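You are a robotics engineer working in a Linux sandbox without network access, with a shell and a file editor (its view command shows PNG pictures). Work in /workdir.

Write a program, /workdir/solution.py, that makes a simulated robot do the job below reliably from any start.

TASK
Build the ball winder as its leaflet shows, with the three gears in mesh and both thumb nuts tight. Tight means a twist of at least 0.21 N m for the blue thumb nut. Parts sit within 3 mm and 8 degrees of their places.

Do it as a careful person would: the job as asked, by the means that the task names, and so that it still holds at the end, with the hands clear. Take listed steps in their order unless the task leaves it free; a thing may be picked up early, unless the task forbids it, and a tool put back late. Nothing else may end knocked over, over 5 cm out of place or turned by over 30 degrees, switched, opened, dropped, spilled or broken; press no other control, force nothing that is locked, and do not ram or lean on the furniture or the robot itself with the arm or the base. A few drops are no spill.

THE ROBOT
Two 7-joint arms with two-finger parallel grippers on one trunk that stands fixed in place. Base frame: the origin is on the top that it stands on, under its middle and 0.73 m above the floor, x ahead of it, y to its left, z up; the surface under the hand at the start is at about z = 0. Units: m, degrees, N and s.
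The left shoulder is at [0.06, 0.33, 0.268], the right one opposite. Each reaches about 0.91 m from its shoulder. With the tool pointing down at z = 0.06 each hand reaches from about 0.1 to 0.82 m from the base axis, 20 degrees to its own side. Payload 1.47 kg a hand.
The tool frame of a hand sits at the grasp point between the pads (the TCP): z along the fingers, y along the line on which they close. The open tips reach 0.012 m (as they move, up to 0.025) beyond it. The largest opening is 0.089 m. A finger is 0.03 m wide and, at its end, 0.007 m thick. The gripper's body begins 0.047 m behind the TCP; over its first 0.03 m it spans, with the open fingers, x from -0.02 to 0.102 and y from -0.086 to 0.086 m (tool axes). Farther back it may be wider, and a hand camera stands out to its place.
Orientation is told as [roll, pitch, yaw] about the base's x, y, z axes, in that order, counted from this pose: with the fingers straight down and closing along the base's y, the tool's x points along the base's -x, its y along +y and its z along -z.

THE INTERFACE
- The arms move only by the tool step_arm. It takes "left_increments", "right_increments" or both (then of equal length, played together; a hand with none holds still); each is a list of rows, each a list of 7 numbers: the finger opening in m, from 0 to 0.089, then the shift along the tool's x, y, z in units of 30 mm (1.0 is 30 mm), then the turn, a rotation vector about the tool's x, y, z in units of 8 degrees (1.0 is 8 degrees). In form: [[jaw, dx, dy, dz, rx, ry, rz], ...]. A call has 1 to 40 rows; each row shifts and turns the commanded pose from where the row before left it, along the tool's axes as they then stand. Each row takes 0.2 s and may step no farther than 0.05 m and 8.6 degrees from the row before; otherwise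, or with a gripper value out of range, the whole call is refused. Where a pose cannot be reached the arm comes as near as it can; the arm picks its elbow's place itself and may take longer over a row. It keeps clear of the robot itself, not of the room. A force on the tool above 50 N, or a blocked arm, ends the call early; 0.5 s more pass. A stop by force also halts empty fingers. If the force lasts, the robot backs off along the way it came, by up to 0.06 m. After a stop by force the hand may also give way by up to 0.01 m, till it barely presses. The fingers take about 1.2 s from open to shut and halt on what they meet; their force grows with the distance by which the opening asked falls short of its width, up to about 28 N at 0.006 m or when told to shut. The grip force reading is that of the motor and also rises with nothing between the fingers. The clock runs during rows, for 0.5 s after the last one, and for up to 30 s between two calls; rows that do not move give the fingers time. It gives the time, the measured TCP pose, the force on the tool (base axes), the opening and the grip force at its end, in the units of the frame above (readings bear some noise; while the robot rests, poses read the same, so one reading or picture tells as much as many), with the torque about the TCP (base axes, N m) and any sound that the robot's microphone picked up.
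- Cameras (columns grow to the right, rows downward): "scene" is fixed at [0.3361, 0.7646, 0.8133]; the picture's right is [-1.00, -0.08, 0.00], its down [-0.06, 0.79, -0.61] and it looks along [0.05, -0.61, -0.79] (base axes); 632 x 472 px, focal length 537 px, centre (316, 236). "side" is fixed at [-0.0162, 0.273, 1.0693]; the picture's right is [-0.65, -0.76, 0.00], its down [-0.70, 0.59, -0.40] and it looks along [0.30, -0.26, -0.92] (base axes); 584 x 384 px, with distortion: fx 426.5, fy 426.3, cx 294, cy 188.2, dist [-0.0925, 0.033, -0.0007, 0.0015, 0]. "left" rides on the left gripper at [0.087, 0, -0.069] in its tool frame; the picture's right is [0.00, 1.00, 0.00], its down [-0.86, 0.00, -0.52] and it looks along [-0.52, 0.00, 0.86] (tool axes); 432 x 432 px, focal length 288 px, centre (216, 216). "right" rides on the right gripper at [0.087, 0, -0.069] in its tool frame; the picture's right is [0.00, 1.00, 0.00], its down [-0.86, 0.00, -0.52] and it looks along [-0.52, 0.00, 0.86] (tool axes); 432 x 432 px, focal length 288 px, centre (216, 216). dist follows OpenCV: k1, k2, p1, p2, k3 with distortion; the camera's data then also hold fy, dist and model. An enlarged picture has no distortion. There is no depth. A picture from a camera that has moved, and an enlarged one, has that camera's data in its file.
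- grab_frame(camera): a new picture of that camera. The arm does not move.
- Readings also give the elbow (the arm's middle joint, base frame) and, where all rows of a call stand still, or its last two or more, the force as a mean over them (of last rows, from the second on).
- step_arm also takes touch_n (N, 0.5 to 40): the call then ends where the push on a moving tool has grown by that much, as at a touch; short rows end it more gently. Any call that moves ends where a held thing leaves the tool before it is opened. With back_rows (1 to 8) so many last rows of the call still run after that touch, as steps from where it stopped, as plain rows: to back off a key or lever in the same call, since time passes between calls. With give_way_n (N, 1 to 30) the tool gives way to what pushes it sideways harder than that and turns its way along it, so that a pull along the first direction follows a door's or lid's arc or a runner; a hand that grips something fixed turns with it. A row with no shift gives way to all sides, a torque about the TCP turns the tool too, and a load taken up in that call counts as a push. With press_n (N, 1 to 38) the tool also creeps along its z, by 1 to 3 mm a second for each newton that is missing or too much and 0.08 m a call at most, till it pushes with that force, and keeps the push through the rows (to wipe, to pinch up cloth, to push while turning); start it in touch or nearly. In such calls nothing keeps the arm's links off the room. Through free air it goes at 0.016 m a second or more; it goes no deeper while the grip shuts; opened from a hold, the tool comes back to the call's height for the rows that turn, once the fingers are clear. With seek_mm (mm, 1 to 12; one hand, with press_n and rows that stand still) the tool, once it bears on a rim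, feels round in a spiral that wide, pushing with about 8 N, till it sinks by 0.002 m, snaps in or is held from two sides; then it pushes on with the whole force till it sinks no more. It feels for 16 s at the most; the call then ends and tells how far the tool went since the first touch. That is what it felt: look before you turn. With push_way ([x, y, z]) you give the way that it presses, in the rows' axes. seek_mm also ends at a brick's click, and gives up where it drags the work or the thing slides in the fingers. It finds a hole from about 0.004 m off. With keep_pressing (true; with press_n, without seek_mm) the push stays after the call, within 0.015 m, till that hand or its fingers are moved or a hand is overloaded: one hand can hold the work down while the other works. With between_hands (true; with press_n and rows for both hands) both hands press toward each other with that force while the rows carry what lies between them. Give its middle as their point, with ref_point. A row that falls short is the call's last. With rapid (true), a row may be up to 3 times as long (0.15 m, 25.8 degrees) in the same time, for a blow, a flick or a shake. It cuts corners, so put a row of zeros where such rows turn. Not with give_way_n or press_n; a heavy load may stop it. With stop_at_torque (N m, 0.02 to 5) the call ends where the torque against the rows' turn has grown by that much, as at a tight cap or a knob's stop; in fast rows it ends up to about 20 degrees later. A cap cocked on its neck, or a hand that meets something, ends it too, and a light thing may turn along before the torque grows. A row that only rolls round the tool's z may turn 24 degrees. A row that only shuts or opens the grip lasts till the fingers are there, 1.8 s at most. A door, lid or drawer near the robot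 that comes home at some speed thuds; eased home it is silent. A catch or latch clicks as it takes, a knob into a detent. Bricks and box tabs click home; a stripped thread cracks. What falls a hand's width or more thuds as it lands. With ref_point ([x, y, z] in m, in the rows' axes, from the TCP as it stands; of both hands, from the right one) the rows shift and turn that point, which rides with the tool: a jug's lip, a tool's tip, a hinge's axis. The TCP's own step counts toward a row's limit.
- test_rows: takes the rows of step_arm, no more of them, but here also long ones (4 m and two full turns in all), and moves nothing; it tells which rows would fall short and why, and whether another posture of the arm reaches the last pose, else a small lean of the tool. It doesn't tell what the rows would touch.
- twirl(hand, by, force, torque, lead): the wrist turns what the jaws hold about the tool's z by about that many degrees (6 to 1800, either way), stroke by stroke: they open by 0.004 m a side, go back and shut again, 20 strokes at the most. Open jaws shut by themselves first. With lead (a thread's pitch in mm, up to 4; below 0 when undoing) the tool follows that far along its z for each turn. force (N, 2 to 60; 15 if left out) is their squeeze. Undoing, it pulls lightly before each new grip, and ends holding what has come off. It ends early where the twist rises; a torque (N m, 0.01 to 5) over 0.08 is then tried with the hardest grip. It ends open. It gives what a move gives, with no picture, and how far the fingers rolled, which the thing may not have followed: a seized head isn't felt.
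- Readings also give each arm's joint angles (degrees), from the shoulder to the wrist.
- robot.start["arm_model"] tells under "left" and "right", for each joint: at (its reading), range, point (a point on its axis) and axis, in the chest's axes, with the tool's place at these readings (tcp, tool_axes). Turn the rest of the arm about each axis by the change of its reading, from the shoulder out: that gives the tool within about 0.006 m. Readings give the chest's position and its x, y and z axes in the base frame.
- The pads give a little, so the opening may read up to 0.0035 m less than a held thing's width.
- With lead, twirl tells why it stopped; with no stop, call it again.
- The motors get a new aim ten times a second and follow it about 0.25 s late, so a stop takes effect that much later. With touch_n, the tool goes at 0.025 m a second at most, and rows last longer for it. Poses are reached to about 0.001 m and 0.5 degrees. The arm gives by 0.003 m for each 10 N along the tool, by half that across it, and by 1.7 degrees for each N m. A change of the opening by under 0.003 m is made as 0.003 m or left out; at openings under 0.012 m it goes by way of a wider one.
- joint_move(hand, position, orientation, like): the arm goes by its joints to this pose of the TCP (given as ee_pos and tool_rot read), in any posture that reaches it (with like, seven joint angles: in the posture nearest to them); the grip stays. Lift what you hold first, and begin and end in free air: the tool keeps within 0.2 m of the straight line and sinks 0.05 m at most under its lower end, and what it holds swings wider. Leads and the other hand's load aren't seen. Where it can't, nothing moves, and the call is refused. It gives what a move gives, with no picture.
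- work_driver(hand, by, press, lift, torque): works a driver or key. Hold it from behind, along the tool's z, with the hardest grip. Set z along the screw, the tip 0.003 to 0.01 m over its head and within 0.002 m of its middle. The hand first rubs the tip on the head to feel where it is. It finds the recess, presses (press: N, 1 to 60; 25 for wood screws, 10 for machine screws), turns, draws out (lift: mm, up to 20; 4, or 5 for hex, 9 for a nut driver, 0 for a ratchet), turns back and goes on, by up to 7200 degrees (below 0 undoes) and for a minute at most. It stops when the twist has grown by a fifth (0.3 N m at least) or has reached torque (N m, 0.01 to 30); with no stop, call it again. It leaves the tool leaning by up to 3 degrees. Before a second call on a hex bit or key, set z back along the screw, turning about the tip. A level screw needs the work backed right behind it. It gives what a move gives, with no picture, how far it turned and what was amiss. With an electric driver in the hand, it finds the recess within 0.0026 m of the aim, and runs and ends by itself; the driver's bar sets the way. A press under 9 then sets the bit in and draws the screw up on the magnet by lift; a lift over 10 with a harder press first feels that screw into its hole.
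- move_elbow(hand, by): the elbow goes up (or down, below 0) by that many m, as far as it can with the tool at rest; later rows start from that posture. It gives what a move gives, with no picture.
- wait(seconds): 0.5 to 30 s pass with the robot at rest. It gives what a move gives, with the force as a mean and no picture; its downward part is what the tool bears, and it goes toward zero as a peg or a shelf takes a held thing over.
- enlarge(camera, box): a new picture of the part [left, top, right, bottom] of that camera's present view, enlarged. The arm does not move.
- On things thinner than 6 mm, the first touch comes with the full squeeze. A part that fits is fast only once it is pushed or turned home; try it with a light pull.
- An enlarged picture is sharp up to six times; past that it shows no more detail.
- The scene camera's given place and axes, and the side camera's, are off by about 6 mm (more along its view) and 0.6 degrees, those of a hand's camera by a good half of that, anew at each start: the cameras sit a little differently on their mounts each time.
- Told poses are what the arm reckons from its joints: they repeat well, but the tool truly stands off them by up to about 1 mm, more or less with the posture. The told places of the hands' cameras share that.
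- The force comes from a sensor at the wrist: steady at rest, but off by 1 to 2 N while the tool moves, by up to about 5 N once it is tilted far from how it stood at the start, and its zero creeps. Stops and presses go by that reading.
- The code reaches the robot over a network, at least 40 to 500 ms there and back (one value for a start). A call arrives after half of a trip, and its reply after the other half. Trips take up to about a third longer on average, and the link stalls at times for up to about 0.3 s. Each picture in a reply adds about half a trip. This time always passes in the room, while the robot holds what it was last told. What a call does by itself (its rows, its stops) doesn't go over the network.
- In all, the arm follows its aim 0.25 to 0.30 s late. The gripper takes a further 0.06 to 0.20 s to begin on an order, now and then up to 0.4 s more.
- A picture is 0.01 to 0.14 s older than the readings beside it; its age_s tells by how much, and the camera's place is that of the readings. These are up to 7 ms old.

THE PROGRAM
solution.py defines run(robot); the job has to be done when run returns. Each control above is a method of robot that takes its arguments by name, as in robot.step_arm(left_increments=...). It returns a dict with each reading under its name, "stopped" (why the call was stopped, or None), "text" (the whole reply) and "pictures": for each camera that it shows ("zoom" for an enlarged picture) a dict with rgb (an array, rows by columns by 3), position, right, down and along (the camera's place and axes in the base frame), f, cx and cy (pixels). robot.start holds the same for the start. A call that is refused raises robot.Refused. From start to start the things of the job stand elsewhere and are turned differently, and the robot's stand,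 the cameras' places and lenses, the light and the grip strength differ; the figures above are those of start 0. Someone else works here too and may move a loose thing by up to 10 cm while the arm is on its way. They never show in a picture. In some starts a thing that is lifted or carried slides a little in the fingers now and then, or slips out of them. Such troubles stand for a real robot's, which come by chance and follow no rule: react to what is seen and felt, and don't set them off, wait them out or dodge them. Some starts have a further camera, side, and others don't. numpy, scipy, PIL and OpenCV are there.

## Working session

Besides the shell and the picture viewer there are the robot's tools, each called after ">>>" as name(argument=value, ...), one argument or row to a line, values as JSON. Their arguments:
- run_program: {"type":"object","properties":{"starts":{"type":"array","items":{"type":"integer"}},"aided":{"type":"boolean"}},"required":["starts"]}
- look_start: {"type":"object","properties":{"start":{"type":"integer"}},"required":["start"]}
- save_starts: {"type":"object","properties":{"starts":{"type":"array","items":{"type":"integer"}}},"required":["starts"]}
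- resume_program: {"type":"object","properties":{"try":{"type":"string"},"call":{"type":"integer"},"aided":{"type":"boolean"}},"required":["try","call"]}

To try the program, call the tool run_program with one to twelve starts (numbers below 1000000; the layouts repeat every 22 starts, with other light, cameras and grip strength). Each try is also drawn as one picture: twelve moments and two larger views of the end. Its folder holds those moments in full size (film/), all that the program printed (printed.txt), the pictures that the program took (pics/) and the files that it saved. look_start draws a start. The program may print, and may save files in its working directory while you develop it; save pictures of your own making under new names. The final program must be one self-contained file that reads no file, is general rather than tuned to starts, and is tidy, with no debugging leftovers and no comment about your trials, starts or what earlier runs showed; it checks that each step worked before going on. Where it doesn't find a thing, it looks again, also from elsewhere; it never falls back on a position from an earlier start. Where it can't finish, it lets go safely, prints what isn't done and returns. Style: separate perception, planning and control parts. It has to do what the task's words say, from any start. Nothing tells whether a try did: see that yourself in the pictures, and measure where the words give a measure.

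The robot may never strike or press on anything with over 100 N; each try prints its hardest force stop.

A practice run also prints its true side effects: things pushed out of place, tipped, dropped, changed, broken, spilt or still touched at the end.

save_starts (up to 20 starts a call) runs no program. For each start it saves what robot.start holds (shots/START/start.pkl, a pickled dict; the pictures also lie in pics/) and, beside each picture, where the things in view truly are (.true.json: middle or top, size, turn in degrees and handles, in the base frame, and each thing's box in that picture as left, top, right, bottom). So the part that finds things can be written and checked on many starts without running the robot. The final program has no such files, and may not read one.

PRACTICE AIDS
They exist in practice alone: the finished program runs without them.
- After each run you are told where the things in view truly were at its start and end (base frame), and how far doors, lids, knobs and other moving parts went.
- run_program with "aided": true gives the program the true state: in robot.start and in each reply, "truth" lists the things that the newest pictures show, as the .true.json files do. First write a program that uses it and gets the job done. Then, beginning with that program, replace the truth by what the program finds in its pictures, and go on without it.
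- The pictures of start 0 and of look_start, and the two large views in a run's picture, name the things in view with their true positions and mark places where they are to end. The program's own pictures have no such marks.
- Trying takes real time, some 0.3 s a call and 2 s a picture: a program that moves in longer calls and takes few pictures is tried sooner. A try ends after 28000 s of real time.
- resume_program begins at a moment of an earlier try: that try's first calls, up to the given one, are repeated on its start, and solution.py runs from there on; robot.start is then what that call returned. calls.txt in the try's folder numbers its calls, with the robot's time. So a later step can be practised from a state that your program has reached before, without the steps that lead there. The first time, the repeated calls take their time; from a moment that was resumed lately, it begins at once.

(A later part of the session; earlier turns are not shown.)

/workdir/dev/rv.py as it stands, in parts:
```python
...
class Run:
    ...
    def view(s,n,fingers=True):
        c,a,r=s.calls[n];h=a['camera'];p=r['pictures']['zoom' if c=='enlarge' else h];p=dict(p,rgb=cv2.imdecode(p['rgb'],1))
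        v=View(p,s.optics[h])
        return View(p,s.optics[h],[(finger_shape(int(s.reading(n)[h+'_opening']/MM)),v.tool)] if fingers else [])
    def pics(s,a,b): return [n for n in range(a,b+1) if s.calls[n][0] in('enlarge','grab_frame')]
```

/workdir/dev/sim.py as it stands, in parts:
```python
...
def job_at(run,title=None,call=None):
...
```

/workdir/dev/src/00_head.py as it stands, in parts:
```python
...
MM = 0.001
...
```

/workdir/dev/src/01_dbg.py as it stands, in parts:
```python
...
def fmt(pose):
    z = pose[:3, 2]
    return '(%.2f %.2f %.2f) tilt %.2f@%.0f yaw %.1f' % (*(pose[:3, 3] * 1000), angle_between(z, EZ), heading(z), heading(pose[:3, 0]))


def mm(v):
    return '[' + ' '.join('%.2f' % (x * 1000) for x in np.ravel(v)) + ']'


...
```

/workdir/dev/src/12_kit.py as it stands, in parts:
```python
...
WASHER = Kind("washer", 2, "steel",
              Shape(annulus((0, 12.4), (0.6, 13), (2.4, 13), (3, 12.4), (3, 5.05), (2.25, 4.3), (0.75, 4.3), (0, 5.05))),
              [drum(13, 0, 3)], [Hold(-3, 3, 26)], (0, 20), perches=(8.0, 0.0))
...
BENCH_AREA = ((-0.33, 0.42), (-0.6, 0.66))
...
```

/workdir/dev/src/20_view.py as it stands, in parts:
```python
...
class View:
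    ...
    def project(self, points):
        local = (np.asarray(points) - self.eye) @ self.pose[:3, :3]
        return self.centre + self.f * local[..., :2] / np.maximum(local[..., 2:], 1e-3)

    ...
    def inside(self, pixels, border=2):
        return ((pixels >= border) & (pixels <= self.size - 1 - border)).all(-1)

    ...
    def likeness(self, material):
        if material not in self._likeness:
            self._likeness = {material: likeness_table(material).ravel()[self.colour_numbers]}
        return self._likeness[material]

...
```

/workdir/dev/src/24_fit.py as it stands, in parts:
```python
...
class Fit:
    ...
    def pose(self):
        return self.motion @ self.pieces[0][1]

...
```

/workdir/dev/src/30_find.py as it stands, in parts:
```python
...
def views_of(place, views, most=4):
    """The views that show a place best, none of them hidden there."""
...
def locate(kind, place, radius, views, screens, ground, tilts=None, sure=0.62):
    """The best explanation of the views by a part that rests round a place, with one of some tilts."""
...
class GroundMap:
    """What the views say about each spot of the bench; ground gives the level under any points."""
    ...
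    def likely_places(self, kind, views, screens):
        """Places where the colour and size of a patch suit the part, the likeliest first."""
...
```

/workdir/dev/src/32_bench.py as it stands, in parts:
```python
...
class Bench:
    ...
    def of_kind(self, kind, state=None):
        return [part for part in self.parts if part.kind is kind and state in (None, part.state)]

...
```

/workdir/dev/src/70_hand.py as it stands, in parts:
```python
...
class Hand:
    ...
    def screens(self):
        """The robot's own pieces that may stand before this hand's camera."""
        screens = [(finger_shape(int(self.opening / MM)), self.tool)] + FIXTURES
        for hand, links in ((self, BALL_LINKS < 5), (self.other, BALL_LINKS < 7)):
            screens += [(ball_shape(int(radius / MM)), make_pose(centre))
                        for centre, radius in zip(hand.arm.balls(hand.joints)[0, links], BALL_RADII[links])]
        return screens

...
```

View /workdir/dev/m.png

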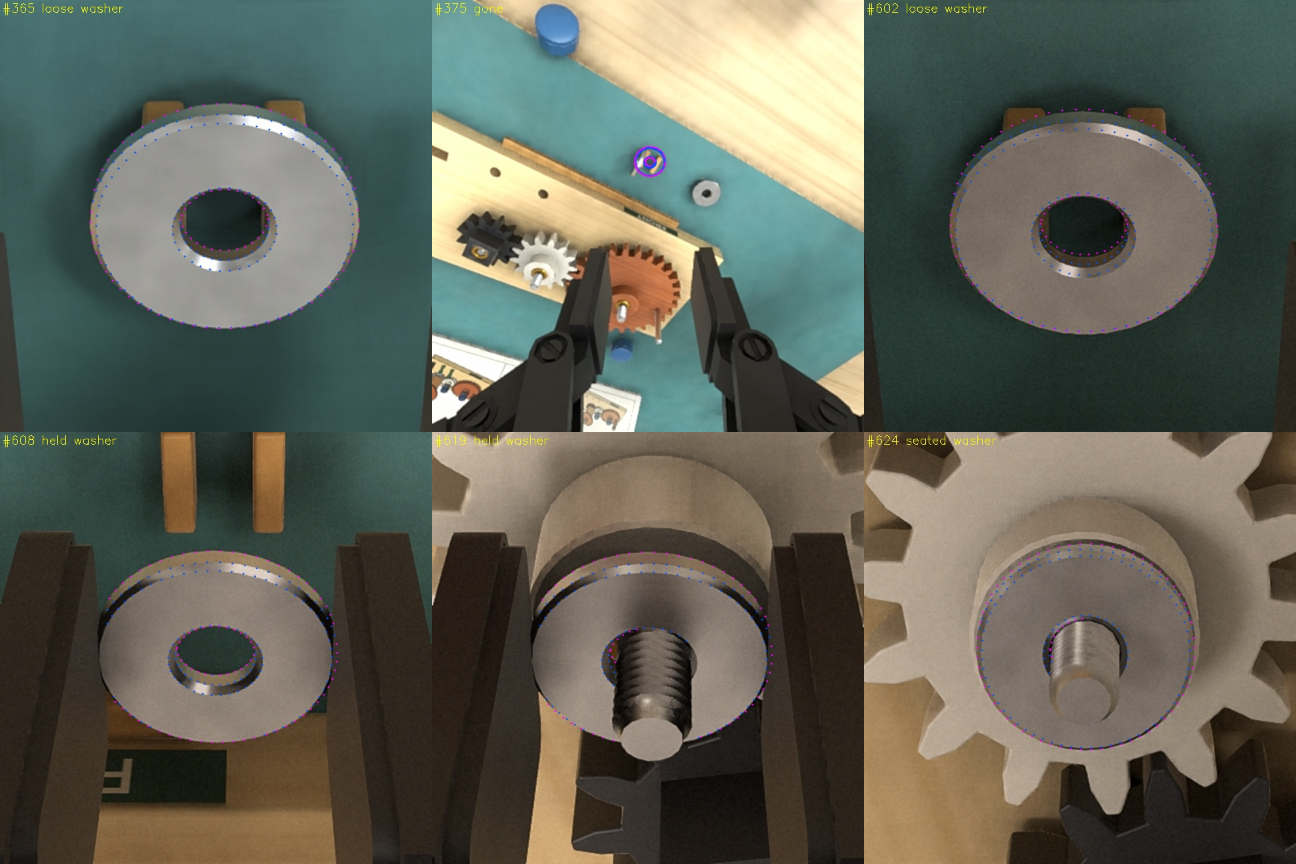

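```bash
cd /workdir/runs; ls | wc -l; grep -H -E "TROUBLE|RECOVER| gone " 02[5-9]_*/notes.txt 030_*/notes.txt | cut -c1-170; grep -H "calibrated" 02[5-9]_*/notes.txt 030_*/notes.txt | awk '{print $1,$3,$6}' | tr '\n' ';'
```

```text
82
026_start1/notes.txt:#304 TROUBLE the idler gear slipped from the fingers
026_start13/notes.txt:#639 TROUBLE there is no way to take the winding spool
026_start20/notes.txt:#432 TROUBLE the crank gear slipped from the fingers
026_start20/notes.txt:#534 TROUBLE the crank gear does not go on
026_start20/notes.txt:#630 TROUBLE the crank gear does not go on
026_start20/notes.txt:#733 TROUBLE the crank gear does not go on
026_start20/notes.txt:#833 TROUBLE the crank gear does not go on
026_start20/notes.txt:#939 TROUBLE the crank gear does not go on
026_start20/notes.txt:#1048 TROUBLE the crank gear does not go on
026_start20/notes.txt:#1054 RECOVER the crank gear slipped from the fingers
026_start6/notes.txt:#674 TROUBLE the tension post does not lie as it did
026_start6/notes.txt:#696 TROUBLE the tension post does not lie as it did
026_start6/notes.txt:#719 TROUBLE the tension post does not lie as it did
026_start6/notes.txt:#741 TROUBLE the tension post does not lie as it did
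026_start6/notes.txt:#763 TROUBLE the tension post does not lie as it did
026_start6/notes.txt:#785 TROUBLE the tension post does not lie as it did
026_start9/notes.txt:#259 TROUBLE the camera does not show how the crank gear is held
026_start9/notes.txt:#703 TROUBLE no way for the right arm
026_start9/notes.txt:#703 TROUBLE no way for the right arm
026_start9/notes.txt:#703 TROUBLE no way for the right arm
026_start9/notes.txt:#703 TROUBLE no way for the right arm
026_start9/notes.txt:#703 TROUBLE no way for the right arm
026_start9/notes.txt:#703 TROUBLE no way for the right arm
026_start9/notes.txt:#703 TROUBLE no way for the right arm
026_start9/notes.txt:#703 TROUBLE no way for the right arm
026_start9/notes.txt:#703 TROUBLE no way for the right arm
026_start9/notes.txt:#703 TROUBLE no way for the right arm
026_start9/notes.txt:#703 TROUBLE no way for the right arm
026_start9/notes.txt:#703 TROUBLE no way for the right arm
027_start14/notes.txt:#138 TROUBLE the brass bush does not lie as it did
027_start14/notes.txt:#144 gone brass bush (512.70 248.43 9.28) tilt 0.00@-173 yaw 0.0
027_start14/notes.txt:#253 TROUBLE the brass bush slipped from the fingers
027_start19/notes.txt:#171 TROUBLE the brass bush does not lie as it did
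027_start19/notes.txt:#179 gone brass bush (445.68 151.54 9.27) tilt 0.00@-127 yaw 0.0
027_start2/notes.txt:#323 TROUBLE joint_move refused: it found no way there; nothing moved
027_start20/notes.txt:#225 TROUBLE the brass bush slipped from the fingers
027_start3/notes.txt:#157 TROUBLE no way for the right arm
027_start3/notes.txt:#276 TROUBLE the crank gear does not sit right
027_start3/notes.txt:#318 TROUBLE there is no way to take the crank gear
027_start3/notes.txt:#329 TROUBLE there is no way to take the crank gear
027_start3/notes.txt:#340 TROUBLE there is no way to take the crank gear
027_start3/notes.txt:#351 TROUBLE there is no way to take the crank gear
027_start3/notes.txt:#362 TROUBLE there is no way to take the crank gear
027_start3/notes.txt:#373 TROUBLE there is no way to take the crank gear
027_start3/notes.txt:#384 TROUBLE there is no way to take the crank gear
027_start3/notes.txt:#395 TROUBLE there is no way to take the crank gear
027_start3/notes.txt:#406 TROUBLE there is no way to take the crank gear
027_start3/notes.txt:#417 TROUBLE there is no way to take the crank gear
027_start3/notes.txt:#428 TROUBLE there is no way to take the crank gear
027_start6/notes.txt:#912 TROUBLE the yarn guide does not go on
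027_start6/notes.txt:#947 gone yarn guide (313.98 -370.98 23.06) tilt 92.00@0 yaw 180.0
027_start6/notes.txt:#987 TROUBLE the fingers did not close on the yarn guide
027_start9/notes.txt:#250 TROUBLE the left arm was stopped: stopped (left hand): the arm was blocked; the commanded pose is now the measured one
027_start9/notes.txt:#321 TROUBLE the crank gear does not sit right
027_start9/notes.txt:#368 TROUBLE there is no way to take the crank gear
027_start9/notes.txt:#382 TROUBLE there is no way to take the crank gear
027_start9/notes.txt:#396 TROUBLE there is no way to take the crank gear
027_start9/notes.txt:#410 TROUBLE there is no way to take the crank gear
027_start9/notes.txt:#424 TROUBLE there is no way to take the crank gear
027_start9/notes.txt:#438 TROUBLE there is no way to take the crank gear
027_start9/notes.txt:#452 TROUBLE there is no way to take the crank gear
027_start9/notes.txt:#466 TROUBLE there is no way to take the crank gear
027_start9/notes.txt:#480 TROUBLE there is no way to take the crank gear
028_start10/notes.txt:#837 TROUBLE the fingers did not close on the yarn guide
028_start11/notes.txt:#219 TROUBLE the fingers did not close on the brass bush
028_start11/notes.txt:#260 TROUBLE the fingers did not close on the brass bush
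028_start11/notes.txt:#275 TROUBLE there is no way to take the brass bush
028_start11/notes.txt:#314 TROUBLE the fingers did not close on the brass bush
028_start11/notes.txt:#347 TROUBLE there is no way to take the brass bush
028_start11/notes.txt:#365 TROUBLE the fingers did not close on the brass bush
028_start11/notes.txt:#406 TROUBLE the fingers did not close on the brass bush
028_start21/notes.txt:#627 TROUBLE the fingers did not close on the thumb nut
028_start21/notes.txt:#665 TROUBLE the fingers did not close on the thumb nut
028_start21/notes.txt:#680 TROUBLE there is no way to take the thumb nut
028_start21/notes.txt:#720 TROUBLE the right hand falls short of its goal
028_start21/notes.txt:#724 RECOVER the right hand falls short of its goal
028_start21/notes.txt:#728 RECOVER the right hand falls short of its goal
028_start21/notes.txt:#732 RECOVER the right hand falls short of its goal
028_start21/notes.txt:#732 TROUBLE a hand is not free
028_start21/notes.txt:#736 RECOVER the right hand falls short of its goal
028_start21/notes.txt:#740 RECOVER the right hand falls short of its goal
028_start21/notes.txt:#744 RECOVER the right hand falls short of its goal
028_start21/notes.txt:#744 TROUBLE a hand is not free
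028_start21/notes.txt:#748 RECOVER the right hand falls short of its goal
028_start21/notes.txt:#752 RECOVER the right hand falls short of its goal
028_start21/notes.txt:#756 RECOVER the right hand falls short of its goal
028_start21/notes.txt:#756 TROUBLE a hand is not free
028_start21/notes.txt:#760 RECOVER the right hand falls short of its goal
028_start21/notes.txt:#764 RECOVER the right hand falls short of its goal
028_start21/notes.txt:#768 RECOVER the right hand falls short of its goal
028_start21/notes.txt:#768 TROUBLE a hand is not free
028_start21/notes.txt:#772 RECOVER the right hand falls short of its goal
028_start21/notes.txt:#776 RECOVER the right hand falls short of its goal
028_start21/notes.txt:#780 RECOVER the right hand falls short of its goal
028_start21/notes.txt:#780 TROUBLE a hand is not free
028_start21/notes.txt:#784 RECOVER the right hand falls short of its goal
028_start21/notes.txt:#788 RECOVER the right hand falls short of its goal
028_start21/notes.txt:#792 RECOVER the right hand falls short of its goal
028_start21/notes.txt:#796 RECOVER the right hand falls short of its goal
028_start21/notes.txt:#800 RECOVER the right hand falls short of its goal
028_start21/notes.txt:#804 RECOVER the right hand falls short of its goal
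028_start3/notes.txt:#155 TROUBLE no way for the right arm
028_start3/notes.txt:#155 TROUBLE no way for the right arm
028_start3/notes.txt:#273 TROUBLE the crank gear does not sit right
028_start3/notes.txt:#333 TROUBLE the idler gear does not lie as it did
028_start3/notes.txt:#338 gone idler gear (439.53 172.36 9.18) tilt 0.00@-31 yaw -1.6
028_start3/notes.txt:#630 TROUBLE there is no way to set the thumb nut down as it is held
028_start5/notes.txt:#786 TROUBLE the left hand falls short of its goal
028_start5/notes.txt:#790 RECOVER the left hand falls short of its goal
028_start5/notes.txt:#794 RECOVER the left hand falls short of its goal
028_start5/notes.txt:#798 RECOVER the left hand falls short of its goal
028_start5/notes.txt:#798 TROUBLE a hand is not free
028_start5/notes.txt:#802 RECOVER the left hand falls short of its goal
028_start5/notes.txt:#806 RECOVER the left hand falls short of its goal
028_start5/notes.txt:#810 RECOVER the left hand falls short of its goal
028_start5/notes.txt:#810 TROUBLE a hand is not free
028_start5/notes.txt:#814 RECOVER the left hand falls short of its goal
028_start5/notes.txt:#818 RECOVER the left hand falls short of its goal
028_start5/notes.txt:#822 RECOVER the left hand falls short of its goal
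028_start5/notes.txt:#822 TROUBLE a hand is not free
028_start5/notes.txt:#826 RECOVER the left hand falls short of its goal
028_start5/notes.txt:#830 RECOVER the left hand falls short of its goal
028_start5/notes.txt:#834 RECOVER the left hand falls short of its goal
028_start5/notes.txt:#834 TROUBLE a hand is not free
028_start5/notes.txt:#838 RECOVER the left hand falls short of its goal
028_start5/notes.txt:#842 RECOVER the left hand falls short of its goal
028_start5/notes.txt:#846 RECOVER the left hand falls short of its goal
028_start5/notes.txt:#846 TROUBLE a hand is not free
028_start5/notes.txt:#850 RECOVER the left hand falls short of its goal
028_start5/notes.txt:#854 RECOVER the left hand falls short of its goal
028_start5/notes.txt:#858 RECOVER the left hand falls short of its goal
028_start5/notes.txt:#858 TROUBLE a hand is not free
028_start5/notes.txt:#862 RECOVER the left hand falls short of its goal
028_start5/notes.txt:#866 RECOVER the left hand falls short of its goal
028_start5/notes.txt:#870 RECOVER the left hand falls short of its goal
028_start5/notes.txt:#870 TROUBLE a hand is not free
028_start5/notes.txt:#874 RECOVER the left hand falls short of its goal
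028_start5/notes.txt:#878 RECOVER the left hand falls short of its goal
028_start5/notes.txt:#882 RECOVER the left hand falls short of its goal
028_start5/notes.txt:#882 TROUBLE a hand is not free
028_start5/notes.txt:#886 RECOVER the left hand falls short of its goal
028_start5/notes.txt:#890 RECOVER the left hand falls short of its goal
028_start5/notes.txt:#894 RECOVER the left hand falls short of its goal
028_start5/notes.txt:#894 TROUBLE a hand is not free
028_start5/notes.txt:#898 RECOVER the left hand falls short of its goal
028_start5/notes.txt:#902 RECOVER the left hand falls short of its goal
028_start5/notes.txt:#906 RECOVER the left hand falls short of its goal
028_start5/notes.txt:#906 TROUBLE a hand is not free
028_start5/notes.txt:#910 RECOVER the left hand falls short of its goal
028_start5/notes.txt:#914 RECOVER the left hand falls short of its goal
028_start5/notes.txt:#918 RECOVER the left hand falls short of its goal
028_start5/notes.txt:#918 TROUBLE a hand is not free
028_start5/notes.txt:#922 RECOVER the left hand falls short of its goal
028_start5/notes.txt:#926 RECOVER the left hand falls short of its goal
028_start5/notes.txt:#930 RECOVER the left hand falls short of its goal
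028_start5/notes.txt:#934 RECOVER the left hand falls short of its goal
028_start5/notes.txt:#938 RECOVER the left hand falls short of its goal
028_start5/notes.txt:#942 RECOVER the left hand falls short of its goal
028_start8/notes.txt:#501 TROUBLE the thumb nut slipped from the fingers
028_start8/notes.txt:#624 TROUBLE the spool head slipped from the fingers
028_start8/notes.txt:#673 TROUBLE there is no way to set the spool head down as it is held
028_start8/notes.txt:#820 TROUBLE the winding spool slipped from the fingers
030_start15/notes.txt:#139 TROUBLE the brass bush slipped from the fingers
030_start15/notes.txt:#394 TROUBLE the idler gear slipped from the fingers
030_start15/notes.txt:#425 gone crank grip (535.66 283.68 9.46) tilt 0.13@-159 yaw -0.0
030_start15/notes.txt:#1044 TROUBLE the yarn guide does not go on
030_start21/notes.txt:#357 TROUBLE the crank gear does not lie as it did
030_start21/notes.txt:#375 gone crank gear (402.30 251.62 9.32) tilt 0.00@159 yaw 24.5
030_start21/notes.txt:#464 TROUBLE the idler gear slipped from the fingers
030_start21/notes.txt:#929 TROUBLE the spool disc slipped from the fingers
030_start4/notes.txt:#370 TROUBLE the fingers did not close on the washer
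030_start4/notes.txt:#375 gone washer (224.78 -30.90 18.70) tilt 0.00@-19 yaw 0.0
030_start7/notes.txt:#567 TROUBLE the crank grip does not sit right
030_start7/notes.txt:#587 TROUBLE there is no way to take the crank grip
026_start1/notes.txt:#32 left 29.65);026_start1/notes.txt:#82 right 29.29);026_start10/notes.txt:#40 left 28.90);026_start10/notes.txt:#91 right 29.95);026_start13/notes.txt:#37 left 28.47);026_start13/notes.txt:#86 right 29.37);026_start14/notes.txt:#37 left 28.96);026_start14/notes.txt:#89 right 28.91);026_start19/notes.txt:#38 left 29.02);026_start19/notes.txt:#92 right 29.27);026_start2/notes.txt:#37 left 29.65);026_start2/notes.txt:#86 right 29.28);026_start20/notes.txt:#40 left 28.87);026_start20/notes.txt:#96 right 28.98);026_start3/notes.txt:#34 left 29.77);026_start3/notes.txt:#81 right 29.32);026_start6/notes.txt:#37 left 30.40);026_start6/notes.txt:#88 right 29.26);026_start9/notes.txt:#33 left 29.17);026_start9/notes.txt:#80 right 28.67);027_start10/notes.txt:#40 left 28.94);027_start10/notes.txt:#91 right 29.98);027_start14/notes.txt:#37 left 29.18);027_start14/notes.txt:#89 right 28.59);027_start19/notes.txt:#38 left 29.23);027_start19/notes.txt:#92 right 29.26);027_start2/notes.txt:#37 left 29.88);027_start2/notes.txt:#91 right 29.32);027_start20/notes.txt:#40 left 28.89);027_start20/notes.txt:#95 right 29.06);027_start3/notes.txt:#34 left 29.31);027_start3/notes.txt:#81 right 29.15);027_start6/notes.txt:#37 left 30.06);027_start6/notes.txt:#88 right 29.00);027_start9/notes.txt:#33 left 29.37);027_start9/notes.txt:#80 right 28.02);028_start10/notes.txt:#40 left 28.98);028_start10/notes.txt:#91 right 29.90);028_start11/notes.txt:#37 left 29.77);028_start11/notes.txt:#86 right 28.95);028_start21/notes.txt:#36 left 29.63);028_start21/notes.txt:#87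 right 29.02);028_start3/notes.txt:#34 left 29.10);028_start3/notes.txt:#81 right 29.45);028_start5/notes.txt:#28 left 29.15);028_start5/notes.txt:#75 right 29.27);028_start6/notes.txt:#37 left 30.17);028_start6/notes.txt:#88 right 29.11);028_start8/notes.txt:#38 left 29.10);028_start8/notes.txt:#90 right 28.78);028_start9/notes.txt:#33 left 29.15);028_start9/notes.txt:#80 right 28.00);030_start11/notes.txt:#37 left 29.70);030_start11/notes.txt:#86 right 28.92);030_start12/notes.txt:#29 left 28.74);030_start12/notes.txt:#76 right 28.89);030_start15/notes.txt:#39 left 29.26);030_start15/notes.txt:#88 right 30.18);030_start16/notes.txt:#36 left 28.92);030_start16/notes.txt:#87 right 29.25);030_start21/notes.txt:#36 left 29.45);030_start21/notes.txt:#87 right 29.02);030_start4/notes.txt:#42 left 30.49);030_start4/notes.txt:#93 right 28.94);030_start5/notes.txt:#28 left 29.15);030_start5/notes.txt:#75 right 29.20);030_start7/notes.txt:#38 left 29.18);030_start7/notes.txt:#89 right 28.82);
```

```bash
cd /workdir/runs/030_start4; sed -n '360,372p' calls.txt | cut -c1-250; grep -E "^#?36[5-9]|^#?370" trace.txt | cut -c1-420
```

```text
360 543.3 s wait
361 543.4 s grab_frame
362 543.7 s enlarge
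363 546.0 s step_arm
364 547.2 s wait
365 547.4 s enlarge
366 548.6 s step_arm
367 550.5 s step_arm
368 552.1 s step_arm
369 554.0 s step_arm
370 555.0 s step_arm
371 557.1 s step_arm
372 561.9 s joint_move
#366 548.6 step_arm left 1 {} [224.70 -31.30 62.20] [-0.1, 0.0, -0.1] F [0.2, -0.5, -0.6] M [0.07, 0.04, 0.0] jaw 0.0353 0.0 None 
#367 550.5 step_arm left 6 {'touch_n': 6} [224.20 -31.00 42.60] [-0.1, 0.0, -0.1] F [0.5, -0.5, -0.4] M [0.07, 0.08, 0.0] jaw 0.0353 0.1 None 
#368 552.1 step_arm left 1 {} [224.90 -38.40 46.30] [-1.4, -0.3, -0.3] F [0.4, -12.6, -0.1] M [-0.32, 0.05, 0.0] jaw 0.003 25.1 None 
#369 554.0 step_arm left 1 {} [224.90 -38.60 46.20] [-1.5, -0.3, -0.3] F [0.4, -0.5, -0.2] M [0.06, 0.07, -0.01] jaw 0.0361 0.0 None 
#370 555.0 step_arm left 2 {} [223.90 -31.00 62.80] [0.0, -0.1, 0.1] F [0.3, -0.8, -0.5] M [0.11, 0.05, -0.01] jaw 0.0361 0.1 None 
```

```bash
cd /workdir/dev; cat > t60.py <<'EOF'
from sim import *
R=rv.Run('030_start4')
job,cur=job_at('030_start4',call=375)
b=job.bench
w=min(b.of_kind(WASHER),key=lambda p:p.pose[1,3]);b.parts.remove(w)
ns=R.pics(376,415);print(ns)
views=[R.view(n) for n in ns]
P=np.array([229,-40,21])*MM
crops=[]
for v in views:
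    px=v.project(P)
    if v.inside(px,20):
        x,y=px.astype(int);c=v.rgb[max(y-30,0):y+30,max(x-30,0):x+30]
        l=(v.likeness('steel')*255).astype(np.uint8)[max(y-30,0):y+30,max(x-30,0):x+30]
        crops.append(np.vstack([cv2.resize(np.ascontiguousarray(c[...,::-1]).astype(np.uint8),(200,200)),cv2.cvtColor(cv2.resize(l,(200,200)),cv2.COLOR_GRAY2BGR)]))
cv2.imwrite('m.png',np.hstack(crops))
places=GroundMap(b.base,*BENCH_AREA,3*MM,b.ground).likely_places(WASHER,views,b.screens())
for p in itertools.islice(places,8): print(mm(p))
near=views_of(P,views)
for tilts in (None,range(10,180,20)):
    t=time.time();f=locate(WASHER,P,13*MM,near,b.screens(),b.ground,tilts);print(f.score,f.support,fmt(f.pose),time.time()-t)
EOF
python3 t60.py; sed -n 1,266p src/20_view.py
```

```text
[383, 387, 392, 395, 399, 403, 407, 411, 415]
[329.77 -660.18 10.80]
[221.77 -660.27 10.80]
[101.46 -297.37 10.80]
[239.77 -657.25 10.80]
[14.63 -492.45 10.80]
[299.77 -660.20 10.80]
[86.45 -282.38 10.80]
[59.44 -273.41 10.80]
0.0 0.0 (225.00 -41.00 17.30) tilt 0.00@0 yaw 0.00 0.2026052474975586
0.0 0.0 (226.50 -42.24 19.41) tilt 10.00@-90 yaw -0.00 2.437208652496338


# =============================================================================
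# PERCEPTION
# =============================================================================

CAMERA_IN_TOOL = make_pose([0.087, 0, -0.069],
                           np.array([[0, 1, 0], unit([-0.8556, 0, -0.5177]),
                                     unit([-0.5177, 0, 0.8556])]).T)
TINTS = np.array([[1, -1, 0], [0, -0.8, 0.8], [0.053, 0.053, 0.053]], np.float32)
EDGE_COLOURS = np.array([[0.2, 0.35, 0.15], [0.9, -0.9, 0], [0.4, 0.4, -0.8]], np.float32)


def tints(rgb):
    """Colours as two ratios, which hardly depend on the light, and a weakly weighted brightness."""
    return np.log(np.asarray(rgb, np.float32) + 8) @ TINTS.T


@functools.cache
def colour_odds(material):
    """How likely the material is to show each colour of a 64 x 64 x 64 table."""
    scatter, *shades = MATERIALS[material]
    shades = tints(shades)
    colours = tints(np.indices((64, 64, 64)).reshape(3, -1).T * 4 + 1.5)
    misses = []
    for start, run in zip(shades, np.diff(shades, axis=0)):
        share = np.clip((colours - start) @ run / (run @ run), 0, 1)
        misses.append(((colours - start - share[:, None] * run) ** 2).sum(1))
    volume = scatter ** 2 * (distance(shades[0], shades[-1]) + 2.7 * scatter)
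    return (1 + np.min(misses, axis=0) / (2 * scatter) ** 2) ** -3 / volume


@functools.cache
def likeness_table(material):
    """From 0 to 1: how much each colour speaks for the material, before each of the BACKDROPS."""
    own = colour_odds(material) + 0.09 * colour_odds("steel") * (material in GLOSSY)
    others = np.max([colour_odds(m) for m in MATERIALS if m != material and m not in BACKDROPS[-1]], axis=0)
    rivals = [0.12 * others + sum(colour_odds(m) for m in grounds if m != material) for grounds in BACKDROPS]
    return np.array([own / (own + rival) for rival in rivals], np.float32)


@dataclass
class Optics:
    """How one camera differs from its data sheet, and the base's pose once that is known."""
    mount_error: np.ndarray = field(default_factory=lambda: np.eye(4))
    gains: np.ndarray = field(default_factory=lambda: np.ones(3))
    base: np.ndarray = None

    def balance_on_mat(self, views):
        """Set the colour gains so that the mat shows its usual tint."""
        pixels = np.vstack([view.rgb[(view.backdrop == 0) & ~view.hidden][::7] for view in views])
        cast = np.median(tints(pixels), 0) - tints(MATERIALS["mat"][2])
        self.gains = np.exp(np.linalg.solve(TINTS, -cast * [1, 1, 0]))


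class View:
    """A picture together with the pose of the camera that took it.

    The screens are (shape, pose) pairs of things that stand in the camera's way.
    """

    def __init__(self, picture, optics, screens=()):
        self.picture, self.optics = picture, optics
        self.rgb = picture["rgb"]
        self.f = picture["f"]
        self.centre = np.array([picture["cx"], picture["cy"]]) - 0.5
        self.size = np.array(self.rgb.shape[1::-1])
        axes = np.array([picture["right"], picture["down"], picture["along"]], float).T
        self.told = make_pose(picture["position"], Rotation.from_matrix(axes).as_matrix())
        self.pose = self.told @ optics.mount_error
        self.screens = [screen for screen in screens if self.may_show(*screen)]
        self._smoothed, self._likeness = {}, {}

    def renewed(self):
        """The same picture under the camera's latest calibration."""
        return View(self.picture, self.optics, self.screens)

    def may_show(self, shape, pose):
        sight = apply(pose, shape.middle) - self.eye
        half_field = angle_between(*self.rays([(0, 0), self.size])) / 2
        size = np.degrees(np.arcsin(min(1, shape.reach / np.linalg.norm(sight))))
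        return size == 90 or angle_between(sight, self.rays(self.size / 2)) < half_field + size + 2

    @property
    def eye(self):
        return self.pose[:3, 3]

    @property
    def tool(self):
        return self.told @ inverse(CAMERA_IN_TOOL)

    def project(self, points):
        local = (np.asarray(points) - self.eye) @ self.pose[:3, :3]
        return self.centre + self.f * local[..., :2] / np.maximum(local[..., 2:], 1e-3)

    def rays(self, pixels):
        flat = (np.asarray(pixels, float) - self.centre) / self.f
        return unit(np.concatenate([flat, np.ones_like(flat[..., :1])], -1) @ self.pose[:3, :3].T)

    def on_level(self, pixels, z):
        rays = self.rays(pixels)
        return self.eye + rays * (z - self.eye[2]) / np.minimum(rays[..., 2:], -1e-3)

    def inside(self, pixels, border=2):
        return ((pixels >= border) & (pixels <= self.size - 1 - border)).all(-1)

    def scale(self, point):
        """Pixels per metre at a point."""
        return self.f / max((point - self.eye) @ self.pose[:3, 2], 1e-3)

    def smoothed(self, sigma):
        """The picture as brightness and two colour differences, blurred."""
        if sigma not in self._smoothed:
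            opponent = self.rgb.astype(np.float32) @ EDGE_COLOURS.T
            self._smoothed[sigma] = cv2.GaussianBlur(opponent, (0, 0), sigma)
        return self._smoothed[sigma]

    def likeness(self, material):
        if material not in self._likeness:
            self._likeness = {material: likeness_table(material).ravel()[self.colour_numbers]}
        return self._likeness[material]

    def colour_numbers(self):
        """Each pixel's place in a likeness table."""
        soft = cv2.GaussianBlur(self.rgb, (0, 0), 0.8)
        balanced = np.clip(np.where(soft > 250, soft, (soft + 8.0) * self.optics.gains - 8), 0, 255)
        return np.dstack([self.backdrop, balanced // 4]).astype(np.int32) @ 64 ** np.arange(3, -1, -1, np.int32)

    def backdrop(self):
        """For each pixel, which of the BACKDROPS it shows where no part stands."""
        labels = np.full(self.rgb.shape[:2], len(BACKDROPS) - 1, np.uint8)
        if self.optics.base is not None:
            pixels = np.indices(labels.shape)[::-1].transpose(1, 2, 0)
            off_mat = beyond(MAT_AREA, self.optics.base, self.on_level(pixels, MAT_LEVEL))
            labels[off_mat < -2 * MM], labels[off_mat > 6 * MM] = 0, 1
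            labels[self.mask([(BASE_SHAPE, self.optics.base)], MM)] = len(BACKDROPS) - 1
        return labels

    def mask(self, things, grow=0.0, above=-1.0):
        """The silhouette, grown by some metres, of what reaches above a level of some (shape, pose) pairs."""
        mask = np.zeros(self.rgb.shape[:2], np.uint8)
        for shape, pose in things:
            if not self.may_show(shape, pose):
                continue
            rim = int(round(2 * grow * min(self.scale(apply(pose, shape.middle)), 25 * self.f)))
            for solid in shape.solids:
                corners = apply(pose, solid)
                if corners[:, 2].max() > above and ((corners - self.eye) @ self.pose[:3, 2]).min() > 3 * MM:
                    paint_hull(mask, self.project(corners), rim)
        return mask > 0

    def free(self, screens, ground, grow=0.0):
        """The pixels in which nothing known can hide a thing that lies at a ground level."""
        return ~(self.hidden | self.mask(screens, grow, ground + 5 * MM))

    def hidden(self):
        return self.mask(self.screens, 2.5 * MM)


def paint_hull(mask, pixels, rim=0):
    hull = cv2.convexHull((np.clip(pixels, -5e4, 5e4) * 8).round().astype(np.int32))
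    cv2.fillConvexPoly(mask, hull, 1, shift=3)
    if rim > 1:
        cv2.polylines(mask, [hull], True, 1, rim, shift=3)


def sample(image, pixels):
    pixels = pixels.astype(np.float32)
    return cv2.remap(image, pixels[..., 0], pixels[..., 1], cv2.INTER_LINEAR,
                     borderMode=cv2.BORDER_REPLICATE)


@dataclass
class Edges:
    """The edges of a shape that one view should show."""
    index: np.ndarray      # which of the shape's edge samples
    points: np.ndarray
    pixels: np.ndarray
    normals: np.ndarray    # across the edge in the picture; outward on the outline
    outline: np.ndarray
    weights: np.ndarray    # length in pixels that each sample stands for
    plain: np.ndarray      # false on mirrors


def screens_before(view, shape, pose, screens, margin=0.0):
    """Those of the view's own screens, and of the given ones, that may hide some of a shape."""
    middle = apply(pose, shape.middle)
    return [(other, place) for other, place in (*view.screens, *screens)
            if other.may_hide(*apply(inverse(place), [view.eye, middle]), shape.reach + margin)]


def expected_edges(view, shape, pose, screens):
    index, outline = shape.visible_edges(apply(inverse(pose), view.eye))
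    points = apply(pose, shape.points[index])
    pixels = view.project(points)
    keep = view.inside(pixels, 3)
    for other, place in screens:
        local = inverse(place)
        keep[keep] = ~other.crossings(apply(local, view.eye), apply(local, points[keep]), 0.25 * MM)[0]
    index, outline, points, pixels = index[keep], outline[keep], points[keep], pixels[keep]
    steps = (shape.tangents[index] * shape.lengths[index, None]) @ pose[:3, :3].T
    along = view.project(points + steps) - pixels
    normals = unit(along[:, ::-1] * [1, -1])
    outward = (shape.left[index] + shape.right[index]) @ pose[:3, :3].T
    flip = ((view.project(points + 0.1 * MM * outward) - pixels) * normals).sum(1) < 0
    normals[flip] *= -1
    return Edges(index, points, pixels, normals, outline, np.linalg.norm(along, axis=1), shape.plain[index])


def edge_profiles(view, edges, reach):
    """Look across each expected edge, up to reach pixels away.

    Returns the offsets and pixels looked at, the contrast at each, and how strong an edge peaks there.
    """
    step = 1.0 if reach > 5 else 0.5
    offsets = np.arange(-reach - 2 * step, reach + 2.1 * step, step)
    line = edges.pixels[:, None] + offsets[:, None] * edges.normals[:, None]
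    side = (edges.normals[:, ::-1] * [1, -1])[:, None]
    image = view.smoothed(1.5 if reach > 5 else 0.9)
    before, after = sample(image, line - 1.2 * side), sample(image, line + 1.2 * side)
    colours = (before + after) / 2
    gain = np.sqrt(60 / (colours[:, 1:-1, 0] + 25))
    across = np.linalg.norm(colours[:, 2:] - colours[:, :-2], axis=2) / (2 * step) * gain
    lengthways = np.linalg.norm(after - before, axis=2)[:, 1:-1] / 2.4 * gain
    peaks = (across[:, 1:-1] >= across[:, :-2]) & (across[:, 1:-1] > across[:, 2:])
    return offsets[2:-2], line[:, 2:-2], across, np.maximum(across - 1.5 * lengthways, 0)[:, 1:-1] * peaks


def edge_quality(strength):
    return strength ** 2 / (strength ** 2 + 4.0)


def find_edges(view, edges, reach, colour=None):
    """Look across each expected edge for the real one, up to reach pixels away.

    With a colour, only the outline counts: where that material ends or, for the mat, begins.
    Returns the offsets in pixels and a confidence from 0 to 1.
    """
    offsets, line, across, strength = edge_profiles(view, edges, reach)
    step, quality = offsets[1] - offsets[0], edge_quality(strength)
    merit = quality * (1 + strength) ** 0.3 * np.exp(-0.5 * (offsets / (0.6 * reach)) ** 2)
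    if colour:
        inside = (sample(view.likeness(colour), line) - 0.5) * (-1 if colour == "mat" else 1)
        gain = np.cumsum(inside, axis=1) * step
        quality *= edges.outline[:, None] * np.exp((gain - gain.max(1, keepdims=True)) / 2.5)
        merit = quality * (1 + strength) ** 0.3
    best = merit.argmax(1)
    rows = np.arange(len(best))
    low, peak, high = (across[rows, best + k] for k in range(3))
    fraction = np.clip(0.5 * (low - high) / np.minimum(low - 2 * peak + high, -1e-6), -0.5, 0.5)
    return offsets[best] + fraction * step, quality[rows, best]


def edge_gradients(view, edges):
    """How each edge sample moves across its edge, in pixels, as its point moves."""
    local = (edges.points - view.eye) @ view.pose[:3, :3]
    slope = -(edges.normals * local[:, :2]).sum(1) / local[:, 2]
    return (np.column_stack([edges.normals, slope]) * view.f / local[:, 2:]) @ view.pose[:3, :3].T


def edge_weights(edges, offsets, confidence, reach):
    agreement = 1 / (1 + (offsets / (0.35 * reach)) ** 2)
    return confidence * agreement * np.minimum(edges.weights, 12) / 12 * np.where(edges.outline, 1, 0.6)
```

View /workdir/dev/m.png

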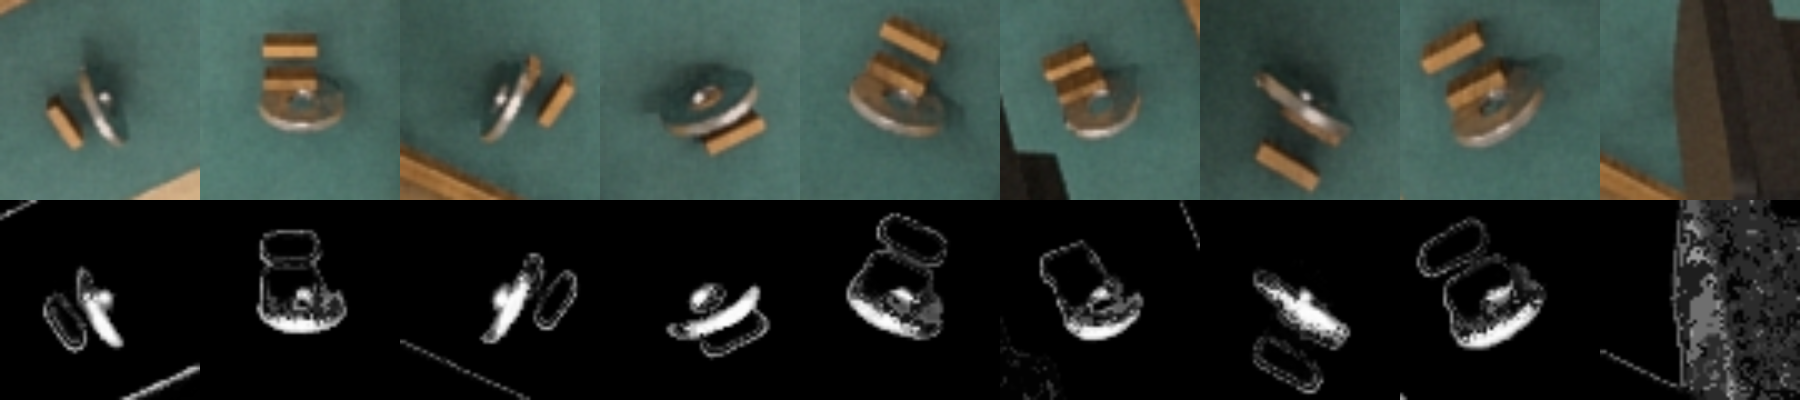

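```bash
cd /workdir/runs; for f in 0*_start*; do [ -f $f/notes.txt ] || continue; grep "slipped" $f/notes.txt | while read l; do n=$(echo $l | cut -d' ' -f1); echo "$f $l"; g=$(grep -E "^#[0-9]+ gripped" $f/notes.txt | awk -v n=${n#\#} '{m=substr($1,2)+0; if (m<n) last=m} END{print last}'); echo "    gripped at $g: $(grep -E "^#$g " $f/trace.txt | cut -d' ' -f2) ; $(grep -E "^$n " $f/trace.txt | cut -c1-230)"; done; done
```

```text
021_start14 #252 TROUBLE the crank gear slipped from the fingers
    gripped at 247: 401.1 ; #252 407.4 joint_move right 0 {} [367.40 143.50 211.00] [-1.1, -14.7, 90.3] F [2.8, -1.6, 0.3] M [0.13, 0.27, 0.08] jaw 0.0 17.3 stopped (right hand): the held thing left the tool; the commanded pose is now the measured one 
021_start6 #1016 RECOVER the spool head slipped from the fingers
    gripped at 948: 2121.7 ; #1016 2276.8 step_arm left 7 {} [369.00 268.60 131.70] [-0.1, -4.3, 165.2] F [0.3, -0.6, 0.9] M [0.07, 0.02, 0.01] jaw 0.0 21.2 stopped in row 6 (left hand): the held thing left the tool; the commanded pose is now the measured one
022_start0 #135 TROUBLE the brass bush slipped from the fingers
    gripped at 131: 197.8 ; #135 202.6 step_arm left 7 {} [430.40 219.70 193.10] [0.1, -0.1, -120.0] F [0.3, 0.1, 0.3] M [-0.02, 0.03, 0.0] jaw 0.0 19.6 stopped in row 7 (left hand): the held thing left the tool; the commanded pose is now the measured one 
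022_start14 #144 TROUBLE the brass bush slipped from the fingers
    gripped at 140: 214.0 ; #144 218.2 step_arm left 7 {} [511.80 249.00 157.70] [-0.1, -0.1, 75.1] F [-0.1, 0.3, 0.0] M [-0.05, -0.01, -0.01] jaw 0.0 21.8 stopped in row 6 (left hand): the held thing left the tool; the commanded pose is now the measured one
022_start14 #192 TROUBLE the brass bush slipped from the fingers
    gripped at 191: 305.0 ; #192 306.3 step_arm left 3 {} [197.50 363.70 75.10] [-0.1, -44.9, -164.9] F [2.7, -1.0, -1.5] M [0.03, 0.42, -0.2] jaw 0.0 19.7 stopped in row 3 (left hand): the held thing left the tool; the commanded pose is now the measured one
022_start14 #467 TROUBLE the spool gear slipped from the fingers
    gripped at 463: 718.9 ; #467 723.5 step_arm left 7 {} [372.40 383.20 200.00] [-0.3, -0.1, 11.5] F [-0.2, 0.8, -0.2] M [-0.12, -0.04, -0.03] jaw 0.0 15.1 stopped in row 7 (left hand): the held thing left the tool; the commanded pose is now the measured on
022_start14 #894 RECOVER the thumb nut slipped from the fingers
    gripped at 672: 1190.0 ; #894 1540.7 joint_move left 0 {} [625.80 -117.60 293.00] [39.8, 45.9, 160.7] F [2.9, 2.4, 3.3] M [-0.06, 0.15, -0.32] jaw 0.0 22.5 stopped (left hand): the held thing left the tool; the commanded pose is now the measured one 
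022_start14 #912 TROUBLE the thumb nut slipped from the fingers
    gripped at 911: 1567.8 ; #912 1569.3 step_arm right 3 {} [169.70 138.00 64.80] [10.4, 6.3, -119.1] F [0.2, -0.7, -0.9] M [0.1, -0.02, 0.02] jaw 0.0 7.7 stopped in row 3 (right hand): the held thing left the tool; the commanded pose is now the measured one
022_start6 #464 TROUBLE the thumb nut slipped from the fingers
    gripped at 460: 1013.0 ; #464 1018.9 step_arm right 7 {} [420.90 -320.50 177.70] [-0.2, 0.1, 104.9] F [0.3, -0.1, 0.3] M [0.0, 0.05, -0.01] jaw 0.0 17.4 stopped in row 7 (right hand): the held thing left the tool; the commanded pose is now the measured on
026_start1 #304 TROUBLE the idler gear slipped from the fingers
    gripped at 300: 513.6 ; #304 519.8 step_arm left 7 {} [443.60 408.30 198.90] [0.2, -0.1, 52.2] F [-0.8, -0.2, -0.6] M [0.03, -0.12, 0.01] jaw 0.0 10.0 stopped in row 7 (left hand): the held thing left the tool; the commanded pose is now the measured one 
026_start20 #432 TROUBLE the crank gear slipped from the fingers
    gripped at 426: 841.6 ; #432 851.6 joint_move left 0 {} [402.20 347.90 222.80] [-7.8, -2.2, 20.8] F [-0.3, -0.2, -1.4] M [-0.03, -0.07, 0.01] jaw 0.0 19.9 stopped (left hand): the held thing left the tool; the commanded pose is now the measured one 
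026_start20 #1054 RECOVER the crank gear slipped from the fingers
    gripped at 985: 2033.2 ; #1054 2193.7 step_arm left 7 {} [344.70 369.60 119.60] [0.1, -3.1, 27.2] F [0.4, -0.3, -0.7] M [0.05, 0.09, -0.01] jaw 0.0 13.5 stopped in row 5 (left hand): the held thing left the tool; the commanded pose is now the measured one
027_start14 #253 TROUBLE the brass bush slipped from the fingers
    gripped at 249: 394.0 ; #253 398.4 step_arm left 7 {} [197.70 364.00 138.50] [0.0, -44.7, -165.0] F [2.8, -1.1, -1.3] M [0.03, 0.44, -0.21] jaw 0.0 22.7 stopped in row 4 (left hand): the held thing left the tool; the commanded pose is now the measured on
027_start20 #225 TROUBLE the brass bush slipped from the fingers
    gripped at 221: 346.9 ; #225 352.5 step_arm right 7 {} [206.70 223.60 208.80] [0.2, -14.9, 119.7] F [0.3, 0.4, 0.2] M [-0.06, 0.03, 0.02] jaw 0.0 19.9 stopped in row 7 (right hand): the held thing left the tool; the commanded pose is now the measured one
028_start8 #501 TROUBLE the thumb nut slipped from the fingers
    gripped at 494: 1063.4 ; #501 1075.5 joint_move right 0 {} [250.00 79.10 191.80] [7.7, -9.7, -117.7] F [1.0, 0.1, -0.7] M [-0.08, 0.13, -0.06] jaw 0.0 21.2 stopped (right hand): the held thing left the tool; the commanded pose is now the measured one 
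028_start8 #624 TROUBLE the spool head slipped from the fingers
    gripped at 620: 1438.4 ; #624 1444.4 step_arm right 7 {} [504.20 -55.40 180.20] [0.1, -0.1, 103.0] F [-0.7, 0.6, -0.9] M [-0.1, -0.07, -0.03] jaw 0.0 7.4 stopped in row 5 (right hand): the held thing left the tool; the commanded pose is now the measured o
028_start8 #820 TROUBLE the winding spool slipped from the fingers
    gripped at 814: 1797.3 ; #820 1809.9 joint_move left 0 {} [484.20 -164.70 231.10] [-33.2, 14.6, 58.4] F [0.1, -0.1, -0.5] M [0.0, -0.02, 0.0] jaw 0.0 17.8 stopped (left hand): the held thing left the tool; the commanded pose is now the measured one 
030_start15 #139 TROUBLE the brass bush slipped from the fingers
    gripped at 133: 208.2 ; #139 217.6 joint_move left 0 {} [356.10 -25.00 191.90] [0.0, 0.2, -105.2] F [0.4, 0.3, 0.0] M [-0.03, 0.06, 0.0] jaw 0.0 18.7 stopped (left hand): the held thing left the tool; the commanded pose is now the measured one 
030_start15 #394 TROUBLE the idler gear slipped from the fingers
    gripped at 384: 577.4 ; #394 590.4 joint_move left 0 {} [618.80 292.70 443.00] [8.7, -59.9, 9.5] F [-0.5, -0.6, 1.1] M [0.0, 0.11, 0.05] jaw 0.0 16.9 stopped (left hand): the held thing left the tool; the commanded pose is now the measured one 
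030_start21 #464 TROUBLE the idler gear slipped from the fingers
    gripped at 460: 721.8 ; #464 726.9 step_arm left 7 {} [473.50 435.50 177.60] [4.6, 13.7, 108.5] F [-1.0, 0.5, 1.0] M [-0.04, -0.13, 0.02] jaw 0.0 22.3 stopped in row 6 (left hand): the held thing left the tool; the commanded pose is now the measured one 
030_start21 #929 TROUBLE the spool disc slipped from the fingers
    gripped at 923: 1756.0 ; #929 1765.5 joint_move right 0 {} [437.10 -298.00 218.70] [-6.0, -8.3, 121.4] F [0.2, 1.2, 0.0] M [-0.17, 0.05, 0.02] jaw 0.0 21.9 stopped (right hand): the held thing left the tool; the commanded pose is now the measured one 
```

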